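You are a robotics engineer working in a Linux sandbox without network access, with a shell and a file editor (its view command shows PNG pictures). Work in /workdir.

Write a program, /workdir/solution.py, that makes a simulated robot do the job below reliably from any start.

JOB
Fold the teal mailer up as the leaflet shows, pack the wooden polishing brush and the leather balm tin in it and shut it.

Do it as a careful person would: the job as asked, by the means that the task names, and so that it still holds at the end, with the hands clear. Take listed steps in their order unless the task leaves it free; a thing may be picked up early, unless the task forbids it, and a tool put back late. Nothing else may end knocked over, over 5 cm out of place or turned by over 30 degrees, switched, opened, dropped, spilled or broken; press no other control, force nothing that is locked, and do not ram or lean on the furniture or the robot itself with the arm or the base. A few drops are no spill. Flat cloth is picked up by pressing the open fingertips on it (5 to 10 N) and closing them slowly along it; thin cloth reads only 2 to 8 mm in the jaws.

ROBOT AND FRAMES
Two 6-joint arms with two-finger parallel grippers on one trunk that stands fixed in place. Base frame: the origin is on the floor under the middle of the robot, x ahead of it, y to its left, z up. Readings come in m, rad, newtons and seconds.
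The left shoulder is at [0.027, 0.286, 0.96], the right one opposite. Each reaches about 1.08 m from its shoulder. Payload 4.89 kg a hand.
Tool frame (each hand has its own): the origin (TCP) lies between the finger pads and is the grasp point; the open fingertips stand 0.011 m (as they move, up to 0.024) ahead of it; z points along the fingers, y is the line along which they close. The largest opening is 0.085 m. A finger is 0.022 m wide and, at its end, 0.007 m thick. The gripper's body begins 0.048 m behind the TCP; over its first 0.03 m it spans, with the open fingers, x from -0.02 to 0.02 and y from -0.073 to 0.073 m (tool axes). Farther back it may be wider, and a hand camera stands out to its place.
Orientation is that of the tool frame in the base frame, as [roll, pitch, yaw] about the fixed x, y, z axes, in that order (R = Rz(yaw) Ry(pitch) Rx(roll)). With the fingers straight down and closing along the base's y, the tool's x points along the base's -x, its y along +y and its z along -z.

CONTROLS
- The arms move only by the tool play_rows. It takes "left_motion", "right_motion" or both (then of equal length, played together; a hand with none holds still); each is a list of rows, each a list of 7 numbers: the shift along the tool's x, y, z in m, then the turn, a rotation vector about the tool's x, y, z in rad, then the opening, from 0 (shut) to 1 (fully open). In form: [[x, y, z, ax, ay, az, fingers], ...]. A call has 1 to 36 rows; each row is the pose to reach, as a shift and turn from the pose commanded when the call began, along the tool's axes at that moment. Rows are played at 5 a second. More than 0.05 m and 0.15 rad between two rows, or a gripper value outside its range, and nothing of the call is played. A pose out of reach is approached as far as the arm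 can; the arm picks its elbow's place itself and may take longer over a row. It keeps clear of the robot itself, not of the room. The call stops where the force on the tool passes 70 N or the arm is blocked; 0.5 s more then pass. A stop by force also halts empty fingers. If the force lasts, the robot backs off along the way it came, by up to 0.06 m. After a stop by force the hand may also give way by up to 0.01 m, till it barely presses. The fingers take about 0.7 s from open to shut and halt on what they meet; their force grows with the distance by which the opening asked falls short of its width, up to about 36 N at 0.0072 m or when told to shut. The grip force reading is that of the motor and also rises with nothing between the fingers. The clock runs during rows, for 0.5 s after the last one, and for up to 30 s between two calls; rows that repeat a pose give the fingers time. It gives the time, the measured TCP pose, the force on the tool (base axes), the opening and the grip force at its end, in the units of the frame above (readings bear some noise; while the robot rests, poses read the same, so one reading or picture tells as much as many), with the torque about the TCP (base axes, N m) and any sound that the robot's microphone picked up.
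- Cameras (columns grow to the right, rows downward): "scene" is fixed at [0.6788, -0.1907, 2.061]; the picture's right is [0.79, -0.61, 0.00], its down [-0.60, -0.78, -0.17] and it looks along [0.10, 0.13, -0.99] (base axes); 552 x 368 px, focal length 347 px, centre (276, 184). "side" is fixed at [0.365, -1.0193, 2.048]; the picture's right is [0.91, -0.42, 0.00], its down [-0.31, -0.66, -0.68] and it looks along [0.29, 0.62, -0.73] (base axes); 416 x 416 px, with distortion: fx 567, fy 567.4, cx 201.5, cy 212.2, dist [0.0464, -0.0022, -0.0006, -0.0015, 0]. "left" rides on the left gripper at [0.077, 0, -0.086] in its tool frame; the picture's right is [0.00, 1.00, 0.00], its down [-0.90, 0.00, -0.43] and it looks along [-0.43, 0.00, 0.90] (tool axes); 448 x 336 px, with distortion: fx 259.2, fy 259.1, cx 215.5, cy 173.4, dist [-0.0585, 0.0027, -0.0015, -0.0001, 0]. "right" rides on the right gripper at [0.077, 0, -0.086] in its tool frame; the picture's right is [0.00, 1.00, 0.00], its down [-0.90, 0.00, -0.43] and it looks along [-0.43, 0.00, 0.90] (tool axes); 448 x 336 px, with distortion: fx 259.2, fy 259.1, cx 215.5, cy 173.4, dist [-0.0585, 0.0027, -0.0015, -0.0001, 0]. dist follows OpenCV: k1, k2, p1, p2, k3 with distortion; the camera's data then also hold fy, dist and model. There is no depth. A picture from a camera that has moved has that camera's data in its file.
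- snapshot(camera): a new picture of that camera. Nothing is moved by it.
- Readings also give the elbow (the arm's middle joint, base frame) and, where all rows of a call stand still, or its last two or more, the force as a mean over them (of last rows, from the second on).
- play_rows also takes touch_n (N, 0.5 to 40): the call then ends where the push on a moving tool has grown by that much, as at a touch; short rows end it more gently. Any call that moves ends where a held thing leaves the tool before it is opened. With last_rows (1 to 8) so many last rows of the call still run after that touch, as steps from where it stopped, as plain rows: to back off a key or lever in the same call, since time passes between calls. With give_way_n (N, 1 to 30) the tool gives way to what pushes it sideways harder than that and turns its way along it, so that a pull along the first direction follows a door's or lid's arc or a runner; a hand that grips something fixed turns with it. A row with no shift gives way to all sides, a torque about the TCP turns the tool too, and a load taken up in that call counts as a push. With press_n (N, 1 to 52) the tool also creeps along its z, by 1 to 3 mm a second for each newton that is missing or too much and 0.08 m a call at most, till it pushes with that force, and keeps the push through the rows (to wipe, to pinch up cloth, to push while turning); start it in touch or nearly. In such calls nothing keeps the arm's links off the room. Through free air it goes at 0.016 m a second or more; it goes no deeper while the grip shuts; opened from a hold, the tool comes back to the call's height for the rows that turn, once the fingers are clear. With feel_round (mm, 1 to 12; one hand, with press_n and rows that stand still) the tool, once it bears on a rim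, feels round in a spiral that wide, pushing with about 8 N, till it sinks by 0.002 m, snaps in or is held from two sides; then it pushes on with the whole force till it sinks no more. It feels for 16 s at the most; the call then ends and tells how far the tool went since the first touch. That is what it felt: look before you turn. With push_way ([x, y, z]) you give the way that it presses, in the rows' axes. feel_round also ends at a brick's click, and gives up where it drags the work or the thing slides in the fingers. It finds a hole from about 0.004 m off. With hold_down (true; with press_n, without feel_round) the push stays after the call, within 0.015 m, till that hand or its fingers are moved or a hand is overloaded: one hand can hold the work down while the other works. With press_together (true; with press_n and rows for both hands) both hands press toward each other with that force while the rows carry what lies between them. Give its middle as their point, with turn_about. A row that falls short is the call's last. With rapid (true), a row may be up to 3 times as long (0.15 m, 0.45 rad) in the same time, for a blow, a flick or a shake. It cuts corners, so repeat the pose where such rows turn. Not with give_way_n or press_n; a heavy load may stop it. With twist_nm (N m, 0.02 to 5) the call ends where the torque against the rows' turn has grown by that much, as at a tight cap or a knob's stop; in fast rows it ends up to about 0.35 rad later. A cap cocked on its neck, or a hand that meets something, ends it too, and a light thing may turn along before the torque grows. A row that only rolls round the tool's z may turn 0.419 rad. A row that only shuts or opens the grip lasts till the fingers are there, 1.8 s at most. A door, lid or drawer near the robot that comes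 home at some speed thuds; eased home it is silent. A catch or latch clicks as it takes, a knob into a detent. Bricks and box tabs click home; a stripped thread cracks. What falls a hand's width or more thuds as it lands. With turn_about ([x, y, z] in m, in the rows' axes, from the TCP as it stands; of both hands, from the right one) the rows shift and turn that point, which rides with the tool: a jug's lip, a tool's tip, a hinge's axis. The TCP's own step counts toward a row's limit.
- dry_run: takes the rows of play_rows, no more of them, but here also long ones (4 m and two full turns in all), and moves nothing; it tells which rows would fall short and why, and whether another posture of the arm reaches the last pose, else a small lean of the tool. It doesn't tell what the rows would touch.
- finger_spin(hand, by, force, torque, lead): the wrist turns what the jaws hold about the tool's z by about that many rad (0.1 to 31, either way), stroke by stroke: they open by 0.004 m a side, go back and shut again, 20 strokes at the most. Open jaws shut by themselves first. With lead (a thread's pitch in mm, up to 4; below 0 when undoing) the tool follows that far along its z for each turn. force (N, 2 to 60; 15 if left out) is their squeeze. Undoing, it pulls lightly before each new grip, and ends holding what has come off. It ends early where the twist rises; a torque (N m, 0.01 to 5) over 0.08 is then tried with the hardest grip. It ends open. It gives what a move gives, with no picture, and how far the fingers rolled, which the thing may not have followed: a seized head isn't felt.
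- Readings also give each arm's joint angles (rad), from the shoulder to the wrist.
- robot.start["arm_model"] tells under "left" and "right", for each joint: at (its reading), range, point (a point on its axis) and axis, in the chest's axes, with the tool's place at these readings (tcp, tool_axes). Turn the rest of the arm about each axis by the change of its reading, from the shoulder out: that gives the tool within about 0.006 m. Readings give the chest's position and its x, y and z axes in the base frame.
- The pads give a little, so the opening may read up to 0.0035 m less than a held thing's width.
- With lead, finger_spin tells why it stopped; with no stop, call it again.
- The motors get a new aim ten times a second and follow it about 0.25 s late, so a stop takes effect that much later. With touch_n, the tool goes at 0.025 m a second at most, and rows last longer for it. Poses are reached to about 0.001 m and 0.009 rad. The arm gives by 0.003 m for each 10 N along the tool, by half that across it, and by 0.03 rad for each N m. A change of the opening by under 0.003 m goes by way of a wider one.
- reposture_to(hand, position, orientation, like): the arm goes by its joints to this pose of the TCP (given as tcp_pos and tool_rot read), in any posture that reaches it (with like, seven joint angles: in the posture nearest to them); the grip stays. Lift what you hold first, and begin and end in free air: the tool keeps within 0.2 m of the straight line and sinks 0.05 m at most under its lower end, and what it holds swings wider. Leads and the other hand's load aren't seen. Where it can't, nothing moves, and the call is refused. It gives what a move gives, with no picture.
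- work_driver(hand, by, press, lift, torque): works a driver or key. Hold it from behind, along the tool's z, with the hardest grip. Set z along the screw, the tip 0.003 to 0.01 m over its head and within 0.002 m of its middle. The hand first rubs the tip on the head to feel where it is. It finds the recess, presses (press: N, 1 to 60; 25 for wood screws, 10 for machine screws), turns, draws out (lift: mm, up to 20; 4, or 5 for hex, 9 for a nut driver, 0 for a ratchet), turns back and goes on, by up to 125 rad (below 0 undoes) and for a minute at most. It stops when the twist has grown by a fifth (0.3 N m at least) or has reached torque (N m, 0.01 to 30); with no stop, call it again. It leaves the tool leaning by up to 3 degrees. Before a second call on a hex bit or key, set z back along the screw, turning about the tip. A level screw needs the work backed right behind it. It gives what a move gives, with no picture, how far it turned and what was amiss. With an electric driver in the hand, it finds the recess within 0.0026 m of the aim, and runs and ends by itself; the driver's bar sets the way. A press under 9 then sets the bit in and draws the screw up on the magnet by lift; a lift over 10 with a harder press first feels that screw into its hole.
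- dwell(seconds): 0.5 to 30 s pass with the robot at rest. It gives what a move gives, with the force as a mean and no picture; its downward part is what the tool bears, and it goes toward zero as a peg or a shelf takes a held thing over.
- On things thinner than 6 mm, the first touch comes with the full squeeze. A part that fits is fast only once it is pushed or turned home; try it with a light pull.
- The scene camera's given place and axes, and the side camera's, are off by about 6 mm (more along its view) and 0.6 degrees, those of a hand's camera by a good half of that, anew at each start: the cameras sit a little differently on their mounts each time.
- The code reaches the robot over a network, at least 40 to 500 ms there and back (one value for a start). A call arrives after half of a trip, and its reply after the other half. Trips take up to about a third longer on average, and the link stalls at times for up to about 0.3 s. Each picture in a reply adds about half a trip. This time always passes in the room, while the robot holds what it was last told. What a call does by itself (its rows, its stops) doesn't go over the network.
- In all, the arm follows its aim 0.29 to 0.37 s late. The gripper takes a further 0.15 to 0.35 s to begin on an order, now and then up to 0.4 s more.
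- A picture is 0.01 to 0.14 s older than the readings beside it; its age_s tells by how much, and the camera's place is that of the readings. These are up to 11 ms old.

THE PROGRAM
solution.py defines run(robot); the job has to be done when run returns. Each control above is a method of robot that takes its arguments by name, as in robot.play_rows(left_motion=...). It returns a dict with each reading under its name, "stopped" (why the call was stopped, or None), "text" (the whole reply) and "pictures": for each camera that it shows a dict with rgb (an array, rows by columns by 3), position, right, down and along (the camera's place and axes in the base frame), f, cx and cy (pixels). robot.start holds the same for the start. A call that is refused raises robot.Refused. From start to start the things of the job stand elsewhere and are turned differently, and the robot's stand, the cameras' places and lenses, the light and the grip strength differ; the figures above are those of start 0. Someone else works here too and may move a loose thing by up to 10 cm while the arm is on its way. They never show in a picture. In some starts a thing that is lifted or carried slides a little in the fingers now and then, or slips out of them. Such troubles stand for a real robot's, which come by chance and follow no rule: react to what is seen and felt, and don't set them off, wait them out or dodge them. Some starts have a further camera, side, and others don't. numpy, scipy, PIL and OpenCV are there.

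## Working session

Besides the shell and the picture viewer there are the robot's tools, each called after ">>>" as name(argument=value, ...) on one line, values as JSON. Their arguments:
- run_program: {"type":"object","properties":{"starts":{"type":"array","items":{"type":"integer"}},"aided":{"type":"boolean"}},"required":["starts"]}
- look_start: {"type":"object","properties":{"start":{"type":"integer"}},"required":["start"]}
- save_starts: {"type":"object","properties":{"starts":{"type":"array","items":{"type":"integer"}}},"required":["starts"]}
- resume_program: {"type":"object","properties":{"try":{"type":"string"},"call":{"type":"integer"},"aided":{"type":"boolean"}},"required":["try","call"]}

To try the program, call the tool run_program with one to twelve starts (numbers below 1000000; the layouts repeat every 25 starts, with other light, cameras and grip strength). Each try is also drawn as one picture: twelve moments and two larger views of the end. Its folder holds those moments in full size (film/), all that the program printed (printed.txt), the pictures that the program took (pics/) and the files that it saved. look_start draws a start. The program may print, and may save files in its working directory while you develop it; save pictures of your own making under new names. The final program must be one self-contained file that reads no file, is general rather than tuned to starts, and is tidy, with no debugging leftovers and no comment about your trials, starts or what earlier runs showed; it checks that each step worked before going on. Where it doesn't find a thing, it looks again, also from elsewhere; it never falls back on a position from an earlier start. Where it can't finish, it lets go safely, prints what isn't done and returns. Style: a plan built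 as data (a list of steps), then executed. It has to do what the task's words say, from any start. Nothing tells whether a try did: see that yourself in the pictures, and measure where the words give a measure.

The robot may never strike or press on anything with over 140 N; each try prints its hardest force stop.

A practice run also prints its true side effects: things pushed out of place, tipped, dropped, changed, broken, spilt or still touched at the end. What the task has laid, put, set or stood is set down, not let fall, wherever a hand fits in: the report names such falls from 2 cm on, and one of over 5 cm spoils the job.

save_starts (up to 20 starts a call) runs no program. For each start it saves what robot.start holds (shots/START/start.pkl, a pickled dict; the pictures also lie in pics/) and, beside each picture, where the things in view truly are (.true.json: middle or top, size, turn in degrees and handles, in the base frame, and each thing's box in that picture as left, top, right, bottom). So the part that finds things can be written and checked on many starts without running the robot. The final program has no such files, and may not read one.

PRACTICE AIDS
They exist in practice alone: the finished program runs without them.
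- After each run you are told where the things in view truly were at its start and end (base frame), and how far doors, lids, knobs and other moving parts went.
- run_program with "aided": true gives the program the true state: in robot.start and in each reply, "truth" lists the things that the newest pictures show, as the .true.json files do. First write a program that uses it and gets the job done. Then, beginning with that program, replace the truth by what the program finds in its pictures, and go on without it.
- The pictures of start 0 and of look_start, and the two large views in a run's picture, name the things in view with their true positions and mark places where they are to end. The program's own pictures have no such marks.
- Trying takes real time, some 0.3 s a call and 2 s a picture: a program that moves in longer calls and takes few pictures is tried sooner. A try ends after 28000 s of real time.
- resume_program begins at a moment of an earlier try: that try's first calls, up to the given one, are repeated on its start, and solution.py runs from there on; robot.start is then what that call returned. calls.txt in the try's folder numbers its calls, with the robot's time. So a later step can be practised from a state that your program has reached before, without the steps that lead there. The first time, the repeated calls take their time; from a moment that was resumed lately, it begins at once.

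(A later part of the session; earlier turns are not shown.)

```bash
cd /workdir; cat src/a_motion.py src/b_sight.py
```

```text
import re
from typing import Callable, NamedTuple

import cv2
import numpy as np
from scipy.spatial.transform import Rotation

HANDS = ("left", "right")
SIDE = {"left": 1, "right": -1}
OTHER = {"left": "right", "right": "left"}
JAWS = 85.0          # widest opening, mm
PAD = 11.0           # half a finger's width, mm
FINGER = 6.5         # a finger's thickness at its end, mm
STIFFNESS = 2.2      # how hard a fingertip pushes for each mm that it is held back, N


class Failed(Exception):
    """A step could not be done."""


def cos(deg):
    return np.cos(np.radians(deg))


def sin(deg):
    return np.sin(np.radians(deg))


def ramp(x, x0, x1):
    """0 before x0, 1 after x1, linear in between."""
    return float(np.clip((x - x0) / (x1 - x0), 0, 1))


def tip_reach(gap):
    """How far the fingertips stand ahead of the TCP at this opening (mm)."""
    return np.sqrt(57.5 ** 2 - (gap / 2 - 5.7) ** 2) - 33.1


def attitude(camera, lean=(0, 0)):
    """Fingers down, the hand camera toward the bearing `camera`, the wrist then leant by `lean` (degrees along u, v)."""
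    down = np.array([[cos(camera), sin(camera), 0], [sin(camera), -cos(camera), 0], [0, 0, -1]])
    return Rotation.from_rotvec(np.radians([-lean[1], lean[0], 0])).as_matrix() @ down


class Frame:
    """A frame on the counter top, in mm: u ahead, v to the left, w up."""

    def __init__(self, x, y, z, yaw):
        self.origin = np.array([x, y, z], float)
        self.yaw = float(yaw)
        self.R = Rotation.from_euler("z", yaw, degrees=True).as_matrix()

    def world(self, points):
        return self.origin + np.asarray(points, float) @ self.R.T / 1000

    def local(self, points):
        return (np.asarray(points, float) - self.origin) @ self.R * 1000

    def toward(self, other, share):
        return Frame(*(self.origin + (other.origin - self.origin) * share), self.yaw + (other.yaw - self.yaw) * share)

    def steps(self, other):
        return int(np.linalg.norm(other.origin - self.origin) / 0.012 + abs(other.yaw - self.yaw) / 4) + 1

    def pose(self, place, camera, lean=(0, 0), gap=0.0, point=(0, 0), side=1, roll=0.0):
        """Hand pose that puts `point` of the fingertips' plane (tool x, y) at `place`; side -1 mirrors it in v."""
        rolled = Rotation.from_euler("x", -side * roll, degrees=True).as_matrix()
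        R = self.R @ rolled @ attitude(side * camera, (lean[0], side * lean[1]))
        offset = np.array([point[0], side * point[1], tip_reach(gap)]) / 1000
        return self.world([place[0], side * place[1], place[2]]) - R @ offset, R, gap


def blend(a, b, share):
    """The pose that lies this share of the way from a to b, with b's opening."""
    turn = Rotation.from_matrix(a[1].T @ b[1]).as_rotvec()
    return a[0] + (b[0] - a[0]) * share, a[1] @ Rotation.from_rotvec(turn * share).as_matrix(), b[2]


def between(a, b, step=45.0):
    """Poses from a (left out) to b, at most `step` mm and one row's turn apart."""
    turn = Rotation.from_matrix(a[1].T @ b[1]).as_rotvec()
    most = 0.41 if np.hypot(turn[0], turn[1]) + np.linalg.norm(b[0] - a[0]) < 1e-6 else 0.145
    n = int(np.ceil(max(np.linalg.norm(b[0] - a[0]) * 1000 / step, np.linalg.norm(turn) / most, 1)))
    return [blend(a, b, k / n) for k in range(1, n + 1)]


def lifted(pose, mm):
    return pose[0] + [0, 0, mm / 1000], pose[1], pose[2]


def shut(pose):
    return pose[0], pose[1], 0.0


class Hands:
    """Keeps the commanded poses and turns lists of poses into rows."""

    def __init__(self, robot):
        self.robot = robot
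        self.reply = robot.start
        self.aim = {h: (*self.measured(h), min(JAWS, self.width(h))) for h in HANDS}
        self.trail = []         # both hands' poses, row by row, since they last stood clear
        self.bearing = {}       # how hard a hand that holds the work down is to press
        self.carrying = False
        self.clicks = 0

    def measured(self, hand):
        return (np.array(self.reply[hand + "_tcp_pos"]),
                Rotation.from_euler("xyz", self.reply[hand + "_tool_rot"]).as_matrix())

    def width(self, hand):
        return self.reply[hand + "_width"] * 1000

    def force(self, hand):
        return np.array(self.reply.get(hand + "_mean force", self.reply[hand + "_contact_force"]))

    def move(self, left=None, right=None, step=45.0, may_stop=False, **options):
        """Takes each hand through its list of poses, both at once. True if a touch ended the move, as allowed."""
        paths = {}
        for hand, poses in zip(HANDS, (left, right)):
            if poses:
                stations = [self.aim[hand]] + list(poses)
                paths[hand] = [p for a, b in zip(stations, stations[1:]) for p in between(a, b, step)]
                self.bearing.pop(hand, None)
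        rows = [{hand: path[min(k, len(path) - 1)] for hand, path in paths.items()}
                for k in range(max(map(len, paths.values())))]
        for first in range(0, len(rows), 36):
            done = first + self.play(rows[first:first + 36], options)
            stopped = self.reply["stopped"]
            if stopped and "left the tool" in stopped and not self.carrying:
                for hand, newtons in list(self.bearing.items()):
                    self.bear(hand, newtons)
                rest = {hand: [row[hand] for row in rows[done:]] for hand in paths}
                return self.move(**rest, step=step, may_stop=may_stop, **options)
            if stopped and "left the tool" not in stopped and (may_stop or "touch_n" in options):
                return True
            if stopped:
                raise Failed(stopped.split(";")[0])
        return False

    def play(self, rows, options):
        """Plays one call. Returns how many of its rows were completed."""
        motions = {}
        for hand in rows[0]:
            p0, R0, _ = self.aim[hand]
            motions[hand + "_motion"] = [
                [*map(float, R0.T @ (p - p0)), *map(float, Rotation.from_matrix(R0.T @ R).as_rotvec()), gap / JAWS]
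                for p, R, gap in (row[hand] for row in rows)]
        self.reply = self.robot.play_rows(**motions, **options)
        self.clicks += self.reply["text"].count("click")
        stopped = self.reply["stopped"]
        if stopped or "out of reach" in self.reply["text"]: dprint('   STOP', (stopped or ' '.join(l for l in self.reply["text"].split('\n') if 'reach' in l))[:200], self.force('left').round(), self.force('right').round())
        number = re.search(r"row (\d+)", stopped or "")
        done = int(number.group(1)) - 1 if number else 0 if stopped else len(rows)
        self.trail += [{**self.aim, **row} for row in rows[:done]]
        for hand in HANDS if stopped else rows[0]:
            goal = rows[min(done, len(rows) - 1)].get(hand, self.aim[hand])
            p, R = self.measured(hand)
            free = np.linalg.norm(self.force(hand)) < 2.5
            astray = np.linalg.norm(p - goal[0]) > 0.004
            if stopped or "press_n" in options:
                self.aim[hand] = p - (0 if free else self.force(hand) / STIFFNESS / 1000), R, goal[2]
            else:
                self.aim[hand] = blend(goal, (p, R, goal[2]), free * (1.0 if astray else 0.4))
        return done

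    def one(self, hand, poses, **options):
        return self.move(**{hand: poses}, **options)

    def wait(self, seconds):
        self.reply = self.robot.dwell(seconds=seconds)

    def bear(self, hand, newtons):
        """Shifts the aim of a hand that rests on something till it presses straight down with this force."""
        for _ in range(3):
            excess = self.force(hand) - [0, 0, newtons]
            if np.linalg.norm(excess) < 0.15 * newtons + 1:
                break
            p, R, gap = self.aim[hand]
            shift = np.clip(excess / STIFFNESS * [0.7, 0.7, 1], -8, 8) / 1000
            self.one(hand, [(p + shift, R, gap)] * 3)
        self.bearing[hand] = newtons

    def retrace(self):
        """Backs both hands out along the way they came."""
        way, self.carrying = self.trail[::-1], False
        for first in range(0, len(way), 12):
            self.move(**{hand: [poses[hand] for poses in way[first:first + 12]] for hand in HANDS}, may_stop=True)
        self.trail = []


# The mailer's dimensions in its own frame (mm): u toward the lid, v to the left.
HALF_DEPTH, HALF_WIDTH, HEIGHT, CARD = 63.5, 103.3, 63.0, 3.0
EAR_CREASE, WING_CREASE, LID, FLAP = 100.0, 91.5, 123.8, 57.2
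BEVEL = 4.0          # how far the counter's rounded nose stands out from the line that shows


def blank():
    """The sheet's panels, parents first: name -> (parent, point on the crease, its axis, outline, edges that are creases)."""
    def whole(half):
        return half + [(u, -v) for u, v in half[::-1]]
    panels = {
        "base": (None, (0, 0), (0, 1), whole([(-63.5, 103.3), (63.5, 103.3)]), (0, 1, 2, 3)),
        "front wall": ("base", (-63.5, 0), (0, 1), whole([(-127, 100), (-63.5, 100)]), (0, 1, 2)),
        "back wall": ("base", (63.5, 0), (0, -1), whole([(63.5, 100), (126.5, 100)]), (0, 1, 2, 3)),
        "lid": ("back wall", (126.5, 0), (0, -1), whole([(126.5, 91.5), (250.3, 91.5)]), (0, 1, 2, 3)),
        "tuck flap": ("lid", (250.3, 0), (0, -1), whole([(250.3, 87.5), (292, 87.5), (302.5, 82), (307.5, 71)]), (7,))}
    ear = [(67, 100), (67, 156), (70, 159.5), (109, 159.5), (122, 136), (124.5, 100)]
    wing = [(128, 91.5), (135, 111.5), (150, 128), (165, 138), (182, 146), (225, 146), (243, 91.5)]
    for hand, side in SIDE.items():
        for name, parent, outline, creases in (
                ("front ear", "front wall", [(-u, v) for u, v in ear], (5,)),
                ("back ear", "back wall", ear, (5,)),
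                ("wing", "lid", wing, (6,)),
                ("outer wall", "base", [(-65, 103.3), (-65, 166.2), (65, 166.2), (65, 103.3)], (1, 3)),
                ("wall top", hand + " outer wall", [(-61, 166.2), (-61, 172.9), (61, 172.9), (61, 166.2)], (1, 3)),
                ("inner wall", hand + " wall top", [(-61, 172.9), (-58, 233.3), (58, 233.3), (61, 172.9)], (3,))):
            outline = [(u, side * v) for u, v in outline]
            panels[f"{hand} {name}"] = (parent, outline[0], (side, 0), outline, creases)
    return panels


class Mailer:
    """The mailer's shape for a given state: a dict of its place (x, y, z, yaw) and of each crease's angle."""

    def __init__(self):
        self.panels = blank()
        self.names = list(self.panels)
        self.outlines, samples = [], []
        self.borders = np.zeros((len(self.names), 8, 3))
        for k, (_, _, _, outline, creases) in enumerate(self.panels.values()):
            corners = np.array(outline, float)
            self.outlines.append(corners)
            for e, (a, b) in enumerate(zip(corners, np.roll(corners, -1, 0))):
                length = np.linalg.norm(b - a)
                normal = np.array([b[1] - a[1], a[0] - b[0]]) / length
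                normal *= np.sign(normal @ (a - corners.mean(0)))
                self.borders[k, e] = *normal, -normal @ a
                count = int(length / 7)
                samples += [(*(a + (b - a) * (i + 0.5) / count), *normal, k, e not in creases) for i in range(count)]
        samples = np.array(samples)
        self.spots, self.normals = samples[:, :2], samples[:, 2:4]
        self.owner, self.cut = samples[:, 4].astype(int), samples[:, 5] > 0

    def placed(self, state):
        """Each panel's rotation and shift, which take its place in the flat sheet (mm) to the base frame (mm)."""
        turns = Rotation.from_rotvec([np.radians(state.get(name, 0.0)) * np.array([*panel[2], 0])
                                      for name, panel in self.panels.items()]).as_matrix()
        R, t = np.empty((len(turns), 3, 3)), np.empty((len(turns), 3))
        R[0] = Frame(0, 0, 0, state["yaw"]).R
        t[0] = state["x"], state["y"], state["z"] + CARD / 2
        for k, (parent, pivot, *_) in list(enumerate(self.panels.values()))[1:]:
            p = self.names.index(parent)
            R[k] = R[p] @ turns[k]
            t[k] = t[p] + (R[p] - R[k])[:, :2] @ pivot
        return R, t

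    def edge_points(self, R, t, eye, chosen=slice(None)):
        """The sampled edge points, on the face that is turned to the eye."""
        face = np.sign(np.einsum("ki,ki->k", eye - t, R[:, :, 2])) * CARD / 2
        owner = self.owner[chosen]
        return np.einsum("nij,nj->ni", R[owner], np.c_[self.spots[chosen], face[owner]]) + t[owner]

    def hits(self, R, t, eye, points):
        """Where the line of sight through each point meets each panel, 1 being at the point; infinite for a miss."""
        start = np.einsum("kij,ki->kj", R, eye - t)[:, None]
        way = (points - eye) @ R
        share = -start[..., 2] / np.where(abs(way[..., 2]) < 1e-9, 1e-9, way[..., 2])
        flat = start[..., :2] + share[..., None] * way[..., :2]
        outside = flat @ self.borders[..., :2].transpose(0, 2, 1) + self.borders[:, None, :, 2]
        return np.where((outside.max(2) <= 0) & (share > 0), share, np.inf)

    def contour(self, state, view):
        """The samples at which the teal should end in this view: their numbers, pixels and outward directions."""
        R, t = self.placed(state)
        eye = view.eye(state)
        points = self.edge_points(R, t, eye)
        sight = points - eye
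        far = np.linalg.norm(sight, axis=1)
        sight /= far[:, None]
        normals = np.einsum("nij,nj->ni", R[self.owner][:, :, :2], self.normals)
        across = np.cross(np.cross(R[self.owner][:, :, 2], normals), sight)
        across *= (np.sign(np.sum(across * normals, 1)) / (np.linalg.norm(across, axis=1) + 1e-9))[:, None]
        step = across * (2.5 * far / view.focal)[:, None]
        inner, outer = (self.hits(R, t, eye, points + way * step) for way in (-1, 1))
        shown = (inner.argmin(0) == self.owner) & np.isfinite(inner.min(0))
        raw_edge = self.cut & (np.sum(normals * sight, 1) < -0.45) & (outer.min(0) > 1 + 12 / far)
        pixels = view.project(points, state)
        outward = view.project(points + step, state) - pixels
        chosen = np.flatnonzero(shown & (np.isinf(outer.min(0)) | raw_edge) & view.sees(pixels))
        return chosen, pixels[chosen], outward[chosen] / np.linalg.norm(outward[chosen], axis=1)[:, None]

    def silhouette(self, state, view):
        R, t = self.placed(state)
        return view.draw([outline @ R[k, :, :2].T + t[k] for k, outline in enumerate(self.outlines)], state)


class View:
    """A picture with its camera's geometry and its colours, balanced to a neutral grey. Lengths are in mm."""

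    def __init__(self, name, picture, gap=None):
        self.name, self.focal = name, picture["f"]
        self.place = np.array(picture["position"]) * 1000
        self.axes = np.array([picture[k] for k in ("right", "down", "along")])
        self.matrix = np.array([[self.focal, 0, picture["cx"]], [0, picture.get("fy", self.focal), picture["cy"]], [0, 0, 1]])
< truncated lines 306-307 >
...32)
        grey = rgb[(np.ptp(rgb, axis=2) < 0.22 * rgb.max(2)) & (rgb.min(2) > 35) & (rgb.max(2) < 245)]
        if len(grey) > 500:
            rgb = rgb / np.median(grey / grey[:, 1:2], axis=0)
        red, green, blue = cv2.split(cv2.GaussianBlur(rgb, (0, 0), 0.6))
        self.bright, self.tint = green, green - red
        self.cool, self.warm = self.tint / (green + red + 10), (green - blue) / (green + blue + 10)
        self.teal = (self.cool > 0.13) & (abs(self.warm) < 0.08)
        self.free = np.ones(green.shape, bool) if gap is None else ~self.fingers(gap)

    def fingers(self, gap):
        """Where the hand's own fingers stand in its camera's picture."""
        tip = tip_reach(gap)
        axes = np.array([[0, 1, 0], [-0.902, 0, -0.432], [-0.432, 0, 0.902]])
        parts = [[(x * a, side * y, z) for x, y, z in part for a in (1, -1)] for side in (1, -1) for part in (
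            [(13, gap / 2 - 2, tip + 2), (13, gap / 2 + 10, tip + 2), (16, gap / 2 - 3, tip - 42), (16, gap / 2 + 16, tip - 36)],
            [(17, gap / 2 + 14, tip - 30), (17, gap / 2 + 35, tip - 44), (21, gap / 2 - 3, tip - 40), (22, 0, -50), (22, 70, -62)])]
        return self.draw([(np.array(part) - [77, 0, -86]) @ axes.T @ self.axes + self.place for part in parts], {})

    def mount(self, state):
        """The small shift (mm) and turn (degrees) by which this camera sits off its given place."""
        return np.array([state.get((self.name, k), 0.0) for k in range(6)])

    def eye(self, state):
        return self.place + self.mount(state)[:3] @ self.axes

    def turned(self, state):
        return Rotation.from_rotvec(self.mount(state)[3:], degrees=True).as_matrix() @ self.axes

    def project(self, points, state):
        seen = (points - self.eye(state)) @ self.turned(state).T
        x, y = np.clip(seen[:, :2] / np.maximum(seen[:, 2:], 1), -1.6, 1.6).T
        k1, k2, p1, p2, k3 = self.dist
        r2 = x * x + y * y
        bend = 1 + r2 * (k1 + r2 * (k2 + r2 * k3))
        bent = np.c_[x * bend + 2 * p1 * x * y + p2 * (r2 + 2 * x * x), y * bend + p1 * (r2 + 2 * y * y) + 2 * p2 * x * y]
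        return bent * self.matrix.diagonal()[:2] + self.matrix[:2, 2]

    def ground(self, pixels, height, state):
        """The points at this height that the pixels show."""
        flat = cv2.undistortPoints(np.array(pixels, float).reshape(-1, 1, 2), self.matrix, self.dist)[:, 0]
        rays, eye = np.c_[flat, np.ones(len(flat))] @ self.turned(state), self.eye(state)
        return eye + rays * ((height - eye[2]) / np.minimum(rays[:, 2:], -0.05))

    def draw(self, parts, state):
        """The mask of these convex parts, each given by its corners."""
        mask = np.zeros(self.bright.shape, np.uint8)
        pixels = np.round(self.project(np.concatenate(parts), state) * 16).astype(np.int32)
        for part in np.split(pixels, np.cumsum([len(p) for p in parts])[:-1]):
            cv2.fillConvexPoly(mask, cv2.convexHull(part), 1, shift=4)
        return mask > 0

    def sees(self, pixels):
        size = self.free.shape[::-1]
        x, y = np.clip(pixels, 0, np.subtract(size, 1)).round().astype(int).T
        return np.all((pixels > 3) & (pixels < np.subtract(size, 4)), axis=1) & self.free[y, x]

    def profile(self, image, pixels, outward, offsets):
        """The image's values along a short line through each pixel."""
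        at = (pixels[:, None] + outward[:, None] * offsets[:, None]).astype(np.float32)
        return cv2.remap(image, at[..., 0], at[..., 1], cv2.INTER_LINEAR, borderMode=cv2.BORDER_REPLICATE)

    def teal_edge(self, pixels, outward, reach):
        """How far outward of each pixel the teal ends, the nearest such place within reach; NaN where there is none."""
        if not len(pixels):
            return np.zeros(0)
        offsets = np.arange(-reach - 2.5, reach + 2.6, 0.5)
        tint, cool = (self.profile(image, pixels, outward, offsets) for image in (self.tint, self.cool))
        n, rows = len(offsets), np.arange(len(pixels))
        fall = tint[:, 2:n - 4] - tint[:, 4:n - 2]
        before, here, after = fall[:, 1:-3], fall[:, 2:-2], fall[:, 3:-1]
        inside, outside = cool[:, :n - 10], np.minimum(cool[:, 7:n - 3], cool[:, 10:])
        good = (here >= before) & (here > after) & (here > 2) & (inside > 0.13) & (outside < 0.55 * inside)
        best = np.where(good, abs(offsets[5:-5]), np.inf).argmin(1)
        before, here, after = before[rows, best], here[rows, best], after[rows, best]
        fine = 0.25 * (after - before) / np.maximum(2 * here - before - after, 1e-6)
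        return np.where(good[rows, best], offsets[5:-5][best] + fine, np.nan)


MAILER = Mailer()


def overlap(state, views):
    """How well the mailer's silhouette covers the teal and nothing else."""
    score = 0.0
    for view in views:
        mask = MAILER.silhouette(state, view) & view.free
        teal = np.count_nonzero(mask & view.teal)
        score += teal - 0.7 * (np.count_nonzero(mask) - teal)
    return score


def evidence(state, views, reach=2.0):
    """For each panel, how many of the edge samples that should show do, and how many should."""
    counts = np.zeros((2, len(MAILER.names)))
    for view in views:
        chosen, pixels, outward = MAILER.contour(state, view)
        found = np.isfinite(view.teal_edge(pixels, outward, reach))
        counts += [np.bincount(MAILER.owner[chosen], weights, len(MAILER.names)) for weights in (found, None)]
    return counts


def climb(state, score, steps, rounds=4):
    """Improves the score by trying each of the steps both ways, with ever smaller ones."""
    best = score(state)
    for size in 0.5 ** np.arange(rounds):
        improved = True
        while improved:
            improved = False
            for trial in [{**state, key: state[key] + way * size * step} for key, step in steps.items() for way in (1, -1)]:
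                value = score(trial)
                if value > best:
                    state, best, improved = trial, value, True
    return state


def refine(state, views, spread, reaches=(9, 6, 4, 3, 2, 2)):
    """Pulls the model's edges onto those in the pictures. `spread` names what is free, and how far it is likely to be off."""
    keys, prior, stiffness = list(spread), state, 1 / np.array(list(spread.values()), float) ** 2

    def offsets(trial, matches):
        R, t = MAILER.placed(trial)
        return np.concatenate([np.sum((view.project(MAILER.edge_points(R, t, view.eye(trial), chosen), trial) - seen) * outward, 1)
                               for view, chosen, seen, outward in matches])
    for reach in reaches:
        matches = []
        for view in views:
            chosen, pixels, outward = MAILER.contour(state, view)
            shift = view.teal_edge(pixels, outward, reach)
            found = np.isfinite(shift)
            matches.append((view, chosen[found], (pixels + outward * shift[:, None])[found], outward[found]))
        error = offsets(state, matches)
        slope = np.array([offsets({**state, key: state.get(key, 0.0) + 0.1}, matches) - error for key in keys]).T / 0.1
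        drift = np.array([state.get(key, 0.0) - prior.get(key, 0.0) for key in keys])
        step = np.zeros(len(keys))
        for _ in range(5):
            weight = 0.5 / (1 + ((error + slope @ step) / (0.3 * reach)) ** 2)
            step = -np.linalg.solve(slope.T @ (slope * weight[:, None]) + np.diag(stiffness), slope.T @ (weight * error) + stiffness * drift)
        state = {**state, **{key: state.get(key, 0.0) + d for key, d in zip(keys, step)}}
    return state


def match(state, views):
    """How well the mailer's edges agree with the pictures."""
    found, due = evidence(state, views).sum(1)
    return found - 0.7 * (due - found)


def search(state, views, yaws, **free):
    """Lays the mailer on the largest patch of teal, whichever of these ways round fits best."""
    count, labels, stats, centres = cv2.connectedComponentsWithStats(views[0].teal.astype(np.uint8))
    if count < 2:
        return state
    x, y, _ = views[0].ground(centres[1 + stats[1:, cv2.CC_STAT_AREA].argmax()], state["z"], state)[0]
    trials = []
    for yaw in yaws:
        trial = {**state, "x": x, "y": y, "yaw": yaw}
        shown = np.argwhere(MAILER.silhouette(trial, views[0]))[:, ::-1]
        if len(shown):
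            dx, dy, _ = views[0].ground(shown.mean(0), state["z"], state)[0] - (x, y, 0)
            trials.append({**trial, "x": x - dx, "y": y - dy})

    def score(trial):
        return overlap(trial, views)
    best = sorted(trials + [state], key=score)[-3:]
    return max((climb(trial, score, {"x": 16, "y": 16, "yaw": 8, **free}) for trial in best), key=score)


def counter_edge(state, views):
    """The counter's front edge: the one straight line at the counter's height that shows in all the views."""
    xs, ys = np.arange(state["x"] - 330, state["x"] - 10), np.arange(-420.0, 421, 10)
    points = np.array([(x, y, state["z"]) for y in ys for x in xs])
    steps = np.zeros((len(ys), len(xs)), np.float32)
    for view in views:
        pixels = view.project(points, state)
        at = pixels.reshape(len(ys), len(xs), 2).astype(np.float32)
        shade = np.log(cv2.remap(view.bright, at, None, cv2.INTER_LINEAR) + 10)
        card = cv2.remap(cv2.dilate(view.teal.astype(np.uint8), np.ones((9, 9))), at, None, cv2.INTER_NEAREST) > 0
        steps += np.minimum(abs(np.gradient(shade, axis=1)), 0.12) * (view.sees(pixels).reshape(card.shape) & ~card)
    steps = cv2.GaussianBlur(steps, (9, 1), 1.5)
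    yaws = np.arange(-12, 12.1, 0.25)
    sums = np.array([sum(np.interp(xs - y * np.tan(np.radians(yaw)), xs, row, 0, 0) for y, row in zip(ys, steps)) for yaw in yaws])
    turn, place = np.unravel_index(sums.argmax(), sums.shape)
    return Frame((xs[place] - BEVEL) / 1000, 0, state["z"] / 1000, yaws[turn])


def agreement(state, views):
    """The share of the mailer's edges that show where they should."""
    found, due = evidence(state, views).sum(1)
    return found / max(due, 50)


def track(state, views, result):
    """Fits the mailer's place and folds. The angles of `result` stand unless other ones fit the pictures clearly better."""
    def fit(trial, loose=4):
        folds = {name: loose if name in result else 4 for name in MAILER.names if trial[name] > 10 or name in result or name == "lid"}
        return refine(trial, views, {"x": 30, "y": 30, "yaw": 15, **folds})

    def score(trial):
        return match(trial, views)

    def part(shares):
        angles = {name: state[name] + (result[name] - state[name]) * share for name, share in zip(result, shares)}
        return {**state, **angles, **{key: best[key] for key in ("x", "y", "yaw")}}
    guesses = [{**state, **result}, state] if result else [state]
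    best = max(map(fit, guesses), key=score)
    if agreement(best, views) < 0.7:
        best = max((fit(search(guess, views, state["yaw"] + np.arange(-60, 61, 15))) for guess in guesses), key=score)
    if not result:
        return fit(best)
    ones = np.ones(len(result))
    wanted = fit(part(ones))
    shares = {tuple(ones * share) for share in (0.75, 0.5, 0.25, 0)} | {tuple(row) for row in 1 - np.eye(len(result))}
    other = max((fit(part(row), 10) for row in shares), key=score)
    other = fit(climb(other, score, dict.fromkeys(result, 16), 3))
    return other if score(other) > score(wanted) + 35 else wanted


def gauge(state, views, name):
    """The angle of one crease that fits the pictures best."""
    state = max(({**state, name: angle} for angle in range(30, 100, 3)), key=lambda trial: match(trial, views))
    return refine(state, views, {name: 10}, (3, 2))[name]


def rounded_block(length, width, low, high, radius):
    return np.array([(a * (length / 2 - du), b * (width / 2 - dv), w) for a in (1, -1) for b in (1, -1) for du, dv, w in (
        (radius, 0, low), (0, radius, low), (radius, 0, high - radius), (0, radius, high - radius), (radius, radius, high))])


def cylinder(diameter, low, high):
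    return np.array([(diameter / 2 * cos(a), diameter / 2 * sin(a), w) for a in range(0, 360, 15) for w in (low, high)])


def wood(view):
    return (view.cool < -0.06) & (view.warm > -0.6 * view.cool) & (view.warm < -2.3 * view.cool) & (view.bright > 70)


def wood_or_bristles(view):
    return (view.cool < -0.06) & (view.warm > -0.4 * view.cool) & (view.warm < -2.3 * view.cool) & (view.bright > 25)


def green(view):
    return (view.cool > 0.065) & (view.warm > 0.03 + 0.08 * view.cool) & (view.warm < 0.22)


def bare_metal(view):
    return (abs(view.cool) < 0.06) & (abs(view.warm) < 0.1) & (view.bright > 50)


def patches(mask):
    """A mask without small holes, specks and thin lines, and the outlines of its patches."""
    def outlines(image):
        return cv2.findContours(image, cv2.RETR_LIST, cv2.CHAIN_APPROX_NONE)[0]
    mask = cv2.morphologyEx(mask.astype(np.uint8), cv2.MORPH_CLOSE, np.ones((3, 3)))
    for outline in outlines(mask):
        if cv2.contourArea(outline) < 6000:
            cv2.drawContours(mask, [outline], 0, 1, cv2.FILLED)
    mask = cv2.morphologyEx(mask, cv2.MORPH_OPEN, np.ones((4, 4)))
    return mask, outlines(mask)


def spot(colour, shape, views, state, heights, allowed):
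    """The frame under a thing of this colour and shape, at one of these heights and an allowed place, or None."""
    seen = [patches(colour(view) & view.free) for view in views]
    soft = [cv2.GaussianBlur(mask.astype(np.float32), (0, 0), 1.5) for mask, _ in seen]

    def frame(pose):
        return Frame(*(pose[key] / 1000 for key in "xyz"), pose["yaw"])

    def drawn(pose, view):
        return view.draw([frame(pose).world(shape) * 1000], state) & view.free

    def score(pose):
        masks = [drawn(pose, view) for view in views]
        return sum(image[mask].sum() / np.sqrt(np.count_nonzero(mask) + 1) for image, mask in zip(soft, masks))

    def guesses(view, outline):
        for z in heights:
            spots = view.ground(outline, z + shape[:, 2].max() - 3, state)
            (x, y), sides, yaw = cv2.minAreaRect(spots[:, :2].astype(np.float32))
            long, wide = np.sort(sides)[::-1] / np.ptp(shape, axis=0)[:2]
            pose = {"x": x, "y": y, "z": z, "yaw": yaw + 90 * (sides[0] < sides[1])}
            if allowed(frame(pose).origin) and 0.7 < long < 1.35 and 0.4 < wide < 1.8:
                yield pose
    best, likeness = None, 0.45
    for view, (mask, outlines) in zip(views, seen):
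        for outline in outlines:
            pose = max(guesses(view, outline), key=score, default=None)
            if pose:
                pose = climb(pose, score, {"x": 4, "y": 4, "yaw": 4})
                patch, model = cv2.drawContours(np.zeros_like(mask), [outline], 0, 1, cv2.FILLED) & mask > 0, drawn(pose, view)
                common = np.count_nonzero(patch & model) / (np.count_nonzero(patch | model) + 1)
                if common > likeness:
                    best, likeness = frame(pose), common
    return best
```

```bash
cd /workdir; cat src/c_fold.py src/d_lid.py
```

```text
WALL_REST = 75.0     # where an overfolded wall springs back to, degrees
SETTING = 7.0        # how long a crease is held overfolded so that it takes its set, s


def swing(angle, radius, behind=0.0):
    """A point `radius` from a crease and `behind` a panel that is folded by `angle`: (outward, up)."""
    return radius * cos(angle) + behind * sin(angle), radius * sin(angle) - behind * cos(angle)


def hold(job, hand, approach, place, camera, lean, gap=0.0, high=110, newtons=32):
    """Presses the mailer down with the fingertips, while the other hand goes through `approach`. Returns the way out."""
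    def at(above):
        pose = job.box.pose((place[0], place[1], place[2] + above), camera, lean, gap, side=SIDE[hand])
        return lifted(pose, PAD * abs(pose[1][2, 0]) + FINGER * abs(pose[1][2, 1]))
    job.hands.move(**{hand: [at(high), at(10), at(3), at(-3), at(-0.28 * newtons)], OTHER[hand]: approach})
    job.hands.bear(hand, newtons)
    return [at(0), at(high)]


def square_up(job, depth):
    """Cages the sheet between two fingertips in opposite inner corners and slides it to its station."""
    box, hands, goal = job.box, job.hands, job.station(depth)
    rear = "left" if goal.yaw > box.yaw else "right"

    def at(frame, hand, du, dv, w):
        way = 1 if hand == rear else -1
        return frame.pose((way * (66 + du), 161 + dv, w), 180, (-10 * (way > 0), 0), 0, (way * PAD, -FINGER), SIDE[hand])

    def both(stations, **options):
        hands.move(**{h: [at(f, h, *place) for f, *place in stations] for h in HANDS}, **options)
    both([(box, 9, 9, 70)])
    if not job.glance():
        return
    both([(box, 9, 9, 8)])
    both([(box, 9, 9, -2), (box, 9, 0, -2), (box, 0, 0, -2)], step=5)
    job.log('caged')
    count = box.steps(goal)
    both([(box.toward(goal, min(1, k / count)), 0, 0, -2) for k in range(1, count + 2)])
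    job.box = goal
    job.log('slid')
    both([(job.box, 4, 4, 0), (job.box, 5, 5, 15), (job.box, 5, 5, 80)])


def raise_back_wall(job):
    """Tips the sheet over the counter's edge to get a finger under the lid, then swings lid and wall over."""
    box, hands = job.box, job.hands
    grip = dict(camera=180, lean=(-60, 0))

    def tipper(w):
        return box.pose((-108, 0, w), gap=60, point=(PAD, 0), **grip)

    def peg(angle, radius, v, lean=60, turn=0, behind=12):
        out, up = swing(angle, radius, behind)
        return box.pose((HALF_DEPTH + out, v, up), -90 - turn, (lean * sin(turn), lean * cos(turn)))
    hands.move(left=[peg(0, 135, 175, behind=-70), peg(0, 135, 175, behind=-12)], right=[tipper(60), tipper(12)])
    hands.move(right=[tipper(-8)], step=7)
    job.log('tipped')
    hands.move(left=[peg(0, 135, 130, behind=-12)], step=20)
    job.log('in')
    hands.move(right=[tipper(15)], step=7)
    leave = hold(job, "right", None, (-31, 0, CARD), gap=60, high=15, **grip)
    job.log('held')
    stroke = [peg(*p) for p in ((18, 125, 122, 64, 3), (32, 118, 113, 68, 8), (45, 115, 103, 68, 13), (58, 115, 93, 64, 18),
                                (72, 115, 84, 57, 23), (90, 118, 78, 48, 30), (108, 118, 74, 40, 38), (124, 112, 72, 33, 45))]
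    hands.one("left", stroke[:4])
    job.log('58')
    hands.one("left", stroke[4:] + [peg(a, 105, 72, 25, 45, 9) for a in (135, 143)])
    job.log('138')
    hands.wait(SETTING)
    job.log('set')
    hands.one("left", stroke[:3:-1] + [peg(66, 115, 130, 55, 15), peg(66, 115, 210, 50, 5)])
    job.log('rel')
    hands.move(right=leave)


def raise_front_wall(job):
    """Hooks a finger under the overhanging front wall and swings it over."""
    box, hands = job.box, job.hands

    def at(out, up):
        return box.pose((-HALF_DEPTH - out, 28, up), 180, (-45, 0), 0, (-PAD, 0), side=-1)
    leave = hold(job, "left", [at(100, 60), at(90, -25)], (12, 45, CARD), 180, (0, 20))
    job.log('held')
    hands.one("right", [at(45, -25)] + [at(*swing(a, 46, b)) for a, b in
                                       ((0, 18), (20, 10), (40, 3), (60, 1.5), (80, 1.5), (100, 1.5), (115, 1.5), (128, 1.5), (136, 1.5), (140, 1.5))])
    job.log('136')
    hands.wait(SETTING)
    job.log('set')
    hands.one("right", [at(*swing(a, 46, 1.5)) for a in (120, 95, 70)] + [at(50, 50), at(50, 110)])
    job.log('rel')
    hands.one("left", leave)


def draw_forward(job, hand, depth):
    """Pulls the mailer by the foot of its front wall with two fingertips, which also sets it square."""
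    goal = job.station(depth, job.box)

    def at(frame, u, w):
        return frame.pose((u, 0, w), 180, (0, 0), 70, (PAD, 0))
    foot = CARD / 2 - HALF_DEPTH - 1
    job.hands.one(hand, [at(job.box, foot + 16, 110), at(job.box, foot + 16, 20)])
    job.hands.one(hand, [at(job.box, foot + 16, 7), at(job.box, foot, 7), at(goal, foot, 7)], step=8)
    job.box = goal
    job.hands.one(hand, [at(goal, foot + 16, 9), at(goal, foot + 16, 110)])


def flap_path(job, side, crease, root, way, tilt, height, reach, last, lean):
    """Fingertip poses that swing a side flap of an upright panel round to `last` degrees and back.

    The panel rises from `root` (u, w) at `tilt` degrees; `way` is 1 at the back of the box, -1 at its front."""
    def at(angle, radius, rise=0.0):
        early = ramp(angle, 110, 15)
        out, inward = swing(angle, radius, 1.5 + 11 * abs(cos(angle)) + 6.5 * sin(angle))
        u, w = swing(tilt, height, -inward)
        return job.box.pose((way * (root[0] + u), crease + out, root[1] + w + rise), 180,
                            (way * 12 * early - 20 * (1 - early) * (way > 0), lean + 14 * early), side=side)
    stroke = [at(a, reach) for a in (-18, 15, 45, 75, 100, 125, last - 10, last, last)]
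    back = [at(a, reach) for a in (last - 30, last - 60)] + [at(70, reach + 6), at(60, reach + 30, 20)]
    return [at(-12, reach + 45, 70), at(-12, reach + 45)], stroke + back


def fold_ears(job, hand):
    leave = hold(job, OTHER[hand], [job.box.pose((-100, 200, 130), 180, (-15, 30), side=SIDE[hand])], (0, 36, CARD), 90, (0, 15))
    for way, wall in ((-1, "front wall"), (1, "back wall")):
        tilt = max(WALL_REST, job.state[wall] - 4)
        entry, stroke = flap_path(job, SIDE[hand], EAR_CREASE, (HALF_DEPTH, CARD / 2), way, tilt, 18, 47, 158, 31)
        job.hands.one(hand, entry + stroke[:9])
        job.log('ear')
        job.hands.one(hand, stroke[9:] + [lifted(stroke[-1], 60)])
        job.log('rel')
    job.hands.one(OTHER[hand], leave)


def hold_by_ears(job, hand, approach):
    """Presses two ears down and toward each other, which stands the front and back walls upright."""
    def at(tilt, depth=0.0):
        out, up = swing(tilt, 57, -39)
        return job.box.pose((0, EAR_CREASE + 6, CARD / 2 + up - depth), 90, (0, 0),
                            min(JAWS, 2 * (HALF_DEPTH + out) - FINGER), side=SIDE[hand])
    job.hands.move(**{hand: [at(71, -50), at(71, -8)], OTHER[hand]: approach})
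    job.hands.one(hand, [at(71, -2), at(71, 2)] + [at(t, 3) for t in (73, 76, 79, 82, 85, 88, 91, 91, 91)])
    job.log('on ears')
    job.hands.bear(hand, 10)
    return [at(91), at(80, -4), at(71, -8), at(71, -60)]


class SideWall:
    """Finger paths for one side wall, given by how far out from its foot the inner or outer finger stands."""

    def __init__(self, job, hand):
        self.job, self.hand, self.side = job, hand, SIDE[hand]

    def hook(self, angle, u=-47, gap=0):
        out, up = swing(angle, 100, 1.5)
        return self.job.box.pose((u, HALF_WIDTH + out, up - 12), 180, (-45, 0), gap, (-PAD, -gap / 2 - FINGER), self.side)

    def over(self, u, out, up, lean=-5, gap=52):
        return self.job.box.pose((u, HALF_WIDTH + out, up), 180, (lean, 0), gap, (0, -gap / 2 - FINGER), self.side)

    def astride(self, gap, out, w, u=34, lean=-38, roll=0.0):
        return self.job.box.pose((u, HALF_WIDTH + out, w), 180, (lean, 0), gap, (0, gap / 2), self.side, roll)

    def way_up(self):
        """The approach and the stroke that stand the wall up and lay its inner half over the ears, from how it is now."""
        outer, top = (self.job.state[f"{self.hand} {name}"] for name in ("outer wall", "wall top"))
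        flatten = [self.over(-12, -34, 90, -6), self.over(-8, -44, 80), self.over(-8, -49, HEIGHT + 7)]
        if outer < 25:
            return ([lifted(self.hook(0, -85), 70), self.hook(-5, -85)],
                    [self.hook(a) for a in (-5, 8, 20, 32, 44)]
                    + [self.hook(56, -45, 20), self.hook(68, -42, 40), self.hook(80, -39, 52)]
                    + [self.over(-35, 3, 94, -36), self.over(-25, -8, 98, -24), self.over(-18, -20, 97, -14)] + flatten)
        if top < 36:
            return ([self.over(-8, 60, 170), self.over(-8, 55, 92)],
                    [self.over(-8, 25, 93), self.over(-8, 0, 95), self.over(-8, -20, 95)] + flatten)
        return ([self.astride(70, 70, 130, 0, -8, 38), self.astride(70, 62, 46, 0, -8, 38)],
                [self.astride(gap, out, w, 0, -8, roll) for gap, out, w, roll in (
                    (70, 35, 45, 38), (68, 18, 46, 34), (62, 6, 48, 26), (56, 3, 52, 15), (52, 3, 58, 5))])


def splayed(job, hand):
    """Whether an ear stands so far out that it would block the side wall."""
    dprint('   ears', [round(gauge(job.state, job.sights, f"{hand} {ear}")) for ear in ("front ear", "back ear")])
    return any(gauge(job.state, job.sights, f"{hand} {ear}") < least for ear, least in (("front ear", 74), ("back ear", 76)))


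def crease_side(job, hand):
    """Hooks a finger under the overhanging side wall, swings it up and creases its inner half over."""
    wall, hands = SideWall(job, hand), job.hands
    approach, stroke = wall.way_up()
    leave = hold(job, OTHER[hand], approach, (6, 40, CARD), 90, (0, 15))
    job.log('held')
    hands.one(hand, stroke)
    job.log('flat')
    hands.wait(3)
    hands.one(hand, [wall.over(-8, -34, 90), wall.over(-8, -8, 98), wall.over(-8, 25, 95), wall.over(-8, 55, 92)])
    hands.one(OTHER[hand], leave)


def lock_side(job, hand):
    """Rolls the side wall's inner half down over the ears, pinches it flat and presses its tabs home with the palm."""
    wall, hands, holder = SideWall(job, hand), job.hands, OTHER[hand]
    if job.state[hand + " outer wall"] < 25 and splayed(job, hand):
        fold_ears(job, hand)
        job.look()
    approach, stroke = wall.way_up()
    if job.state[holder + " outer wall"] > 75:
        leave = hold(job, holder, approach, (6, 40, CARD), 90, (0, 15))
    else:
        leave = hold_by_ears(job, holder, approach)
    job.log('held')
    hands.one(hand, stroke)
    job.log('flat')
    hands.clicks = 0
    if hands.one(hand, [wall.astride(52, 9, 56, 4, -14), wall.astride(52, 9, 45, 18, -26), wall.astride(52, 6, 35)], touch_n=15):
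        raise Failed("the inner wall caught on the way down")
    job.log('down')
    pinch = ((48, 28), (44, 22), (38, 20), (32, 21), (27, 23), (23, 25), (19, 27), (15, 29))
    hands.one(hand, [wall.astride(gap, 2, w) for gap, w in pinch] + [shut(wall.astride(15, 2, 29))] * 2)
    job.log('pinch')
    for _ in range(5):
        if hands.width(hand) < 13:
            break
        rocking = ((-30, -6), (-43, -6), (-30, 5), (-38, 0))
        hands.one(hand, [shut(wall.astride(16, 2, 29, lean=lean, roll=roll)) for lean, roll in rocking])
        job.log('rocked')
    p, R, _ = wall.astride(10, 1.5, 10)
    for newtons in (42, 50, 56) if hands.width(hand) < 17 else ():
        hands.one(hand, [(p, R, 15), (p, R, 15), (p, R, 0)], may_stop=True)
        job.log('shut')
        hard = hands.aim[hand][0] - [0, 0, (newtons - hands.force(hand)[2]) / STIFFNESS / 1000]
        hands.one(hand, [(hard, R, gap) for gap in (0, 0, 0, 7, 11, 15, 22)], may_stop=True)
        job.log('pressed')
        if hands.clicks:
            break
    hands.one(hand, [lifted((p, R, 22), 12), lifted((p, R, 36), 25), lifted((p, R, 36), 80)])
    job.log('rel')
    hands.one(holder, leave)


BACK_TILT = 86.0     # how the back wall stands once the side walls have caught its ears, degrees
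HINGE = np.array([HALF_DEPTH, CARD / 2]) + swing(BACK_TILT, HEIGHT)   # the lid's crease (u, w)


def push_back(job, hand, depth):
    """Pushes the mailer by the foot of its front wall with two fingertips, which also sets it square."""
    goal = job.station(depth, job.box)

    def at(frame, u, w):
        return frame.pose((-HALF_DEPTH - CARD / 2 - u, 0, w), 180, (-25, 0), 80, (-PAD, 0))
    job.hands.one(hand, [at(job.box, 25, 130), at(job.box, 25, 22)])
    job.hands.one(hand, [at(job.box, 0, 22), at(goal, 0, 22), at(goal, 0, 22)], step=10)
    job.box = goal
    job.hands.one(hand, [at(goal, 25, 26), at(goal, 30, 130)])


def hold_by_floor(job, hand, approach):
    return hold(job, hand, approach, (-3, 20, CARD), 180, (-15, 8), high=130)


def hold_by_rim(job, hand, approach):
    return hold(job, hand, approach, (-10, HALF_WIDTH + 4, HEIGHT - 2), 90, (0, 25), high=60, newtons=16)


def fold_wing(job, hand):
    """Swings a wing round to the lid and holds it there, pushing low so that the lid stays up."""
    def at(angle, radius=33, height=30):
        early = ramp(angle, 120, 15)
        out, inward = swing(angle, radius, 1.5 + 11 * abs(cos(angle)) * early + 6.5 * sin(angle))
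        u, w = HINGE + swing(BACK_TILT, height, -inward)
        return job.box.pose((u, WING_CREASE + out, w), 180, (15 * early - 30 * (1 - early), 38 + 10 * early), 0,
                            (-PAD * (1 - early) * ramp(angle, 90, 150), 0), SIDE[hand])
    leave = hold_by_floor(job, OTHER[hand], [at(60, 120, 90), at(20, 115, 70), at(-15, 85, 40)])
    job.hands.one(hand, [at(-22, 60), at(-25)] + [at(a) for a in (10, 35, 60, 80)])
    job.log('80')
    job.hands.one(hand, [at(a) for a in (100, 120, 140, 155, 168, 174)])
    job.log('wing')
    job.hands.wait(SETTING - 2)
    job.log('set')
    job.hands.one(hand, [at(a) for a in (150, 125, 100)] + [at(80, 45), at(65, 75, 45), at(60, 110, 80)])
    job.hands.one(OTHER[hand], leave)
    job.log('rel')


def fold_tuck_flap(job, hand):
    """Takes the tuck flap between the jaws and turns it forward about its crease."""
    def at(angle, radius, gap):
        u, w = HINGE + swing(BACK_TILT - 3, LID) + swing(BACK_TILT - 3 + angle, radius)
        return job.box.pose((u, 25, w), 90, (93 - BACK_TILT - angle, 0), gap, side=SIDE[hand])
    leave = hold_by_rim(job, OTHER[hand], [at(45, 130, 60), at(15, FLAP + 40, 60)])
    job.hands.one(hand, [at(10, FLAP + 15, 60), at(6, 18, 60), at(6, 18, 0)])
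    job.log('on flap')
    job.hands.one(hand, [at(a, 18, 0) for a in range(12, 93, 8)])
    job.log('flap')
    job.hands.one(hand, [at(a, 18, 0) for a in range(84, 43, -8)] + [at(44, 18, 30), at(44, FLAP + 40, 30)])
    job.hands.one(OTHER[hand], leave)
    job.log('rel')


def shut_lid(job, hand):
    """Brings the lid down pinched between two fingertips, one on it and one on the tuck flap, which so stays turned in."""
    def spots(lid, flap, on_lid=52, on_flap=37):
        hinge = np.array([HALF_DEPTH, CARD / 2]) + swing(90 - (90 - BACK_TILT) * ramp(lid, 70, 90), HEIGHT)
        return (hinge + swing(180 - lid, LID - on_lid, CARD / 2),
                hinge + swing(180 - lid, LID) + swing(180 - lid + flap, on_flap, CARD / 2))

    def at(spot, finger, gap, lean):
        return job.box.pose((spot[0], -10, spot[1]), 90, (lean, 0), gap, (0, finger * gap / 2), SIDE[hand])

    def on_flap(lid, flap, radius, gap, lean):
        slope = max(0, lid - flap - lean)
        return lifted(at(spots(lid, flap, on_flap=radius)[1], -1, gap, lean), FINGER * sin(slope))

    def pinch(lid, flap, radius=37):
        rear, front = spots(lid, flap, on_flap=radius)
        du, dw = rear - front
        return at(rear, 1, min(JAWS, np.hypot(du, dw)), -np.degrees(np.arctan2(dw, du)))

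    def on_lid(lid, gap, lean):
        return at(spots(lid, 90)[0], 1, gap, lean)
    ajar = 180 - job.state["back wall"] - job.state["lid"]
    strokes = [[pinch(33, 128), pinch(28, 127, 35), pinch(23, 123, 31)], [pinch(18, 118, 26), pinch(13, 108, 20)],
               [on_lid(10, 62, 0), on_lid(5, 70, 8), on_lid(0, 70, 12), on_lid(-5, 70, 12)]]
    if ajar > 65:
        strokes[:0] = [[on_flap(95, 45, 36, 80, -14), on_flap(88, 53, 38, 80, -5), on_flap(80, 63, 39, 80, 3),
                        on_flap(73, 75, 40, 78, 7), on_flap(66, 88, 40, 74, 11), pinch(60, 97, 40)],
                       [pinch(54, 106, 40), pinch(48, 115, 39), pinch(43, 123, 38), pinch(38, 127)]]
    elif ajar > 27:
        strokes[:0] = [[pinch(max(ajar, 42), flap, 40) for flap in (45, 60, 75, 90, 105, 118)] + [pinch(38, 127)]]
    else:
        strokes = strokes[-1:]
    leave = hold_by_rim(job, OTHER[hand], [lifted(strokes[0][0], 70), lifted(strokes[0][0], 20)])
    job.log('above')
    for stroke in strokes:
        job.hands.one(hand, stroke)
        job.log('lid')
    job.hands.wait(3)
    job.hands.move(**{hand: [on_lid(0, 70, 12), lifted(on_lid(0, 70, 12), 80)], OTHER[hand]: leave})
    job.log('rel')


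def check_lid(job, _hand):
    job.peer(SIDELONG)
    job.state["lid"] = gauge(job.state, job.sights, "lid")
    ajar = 180 - job.state["back wall"] - job.state["lid"]
    dprint('   ajar', round(ajar, 1))
    return [f"the lid stands {ajar:.0f} degrees ajar"] if ajar > 5 else []
```

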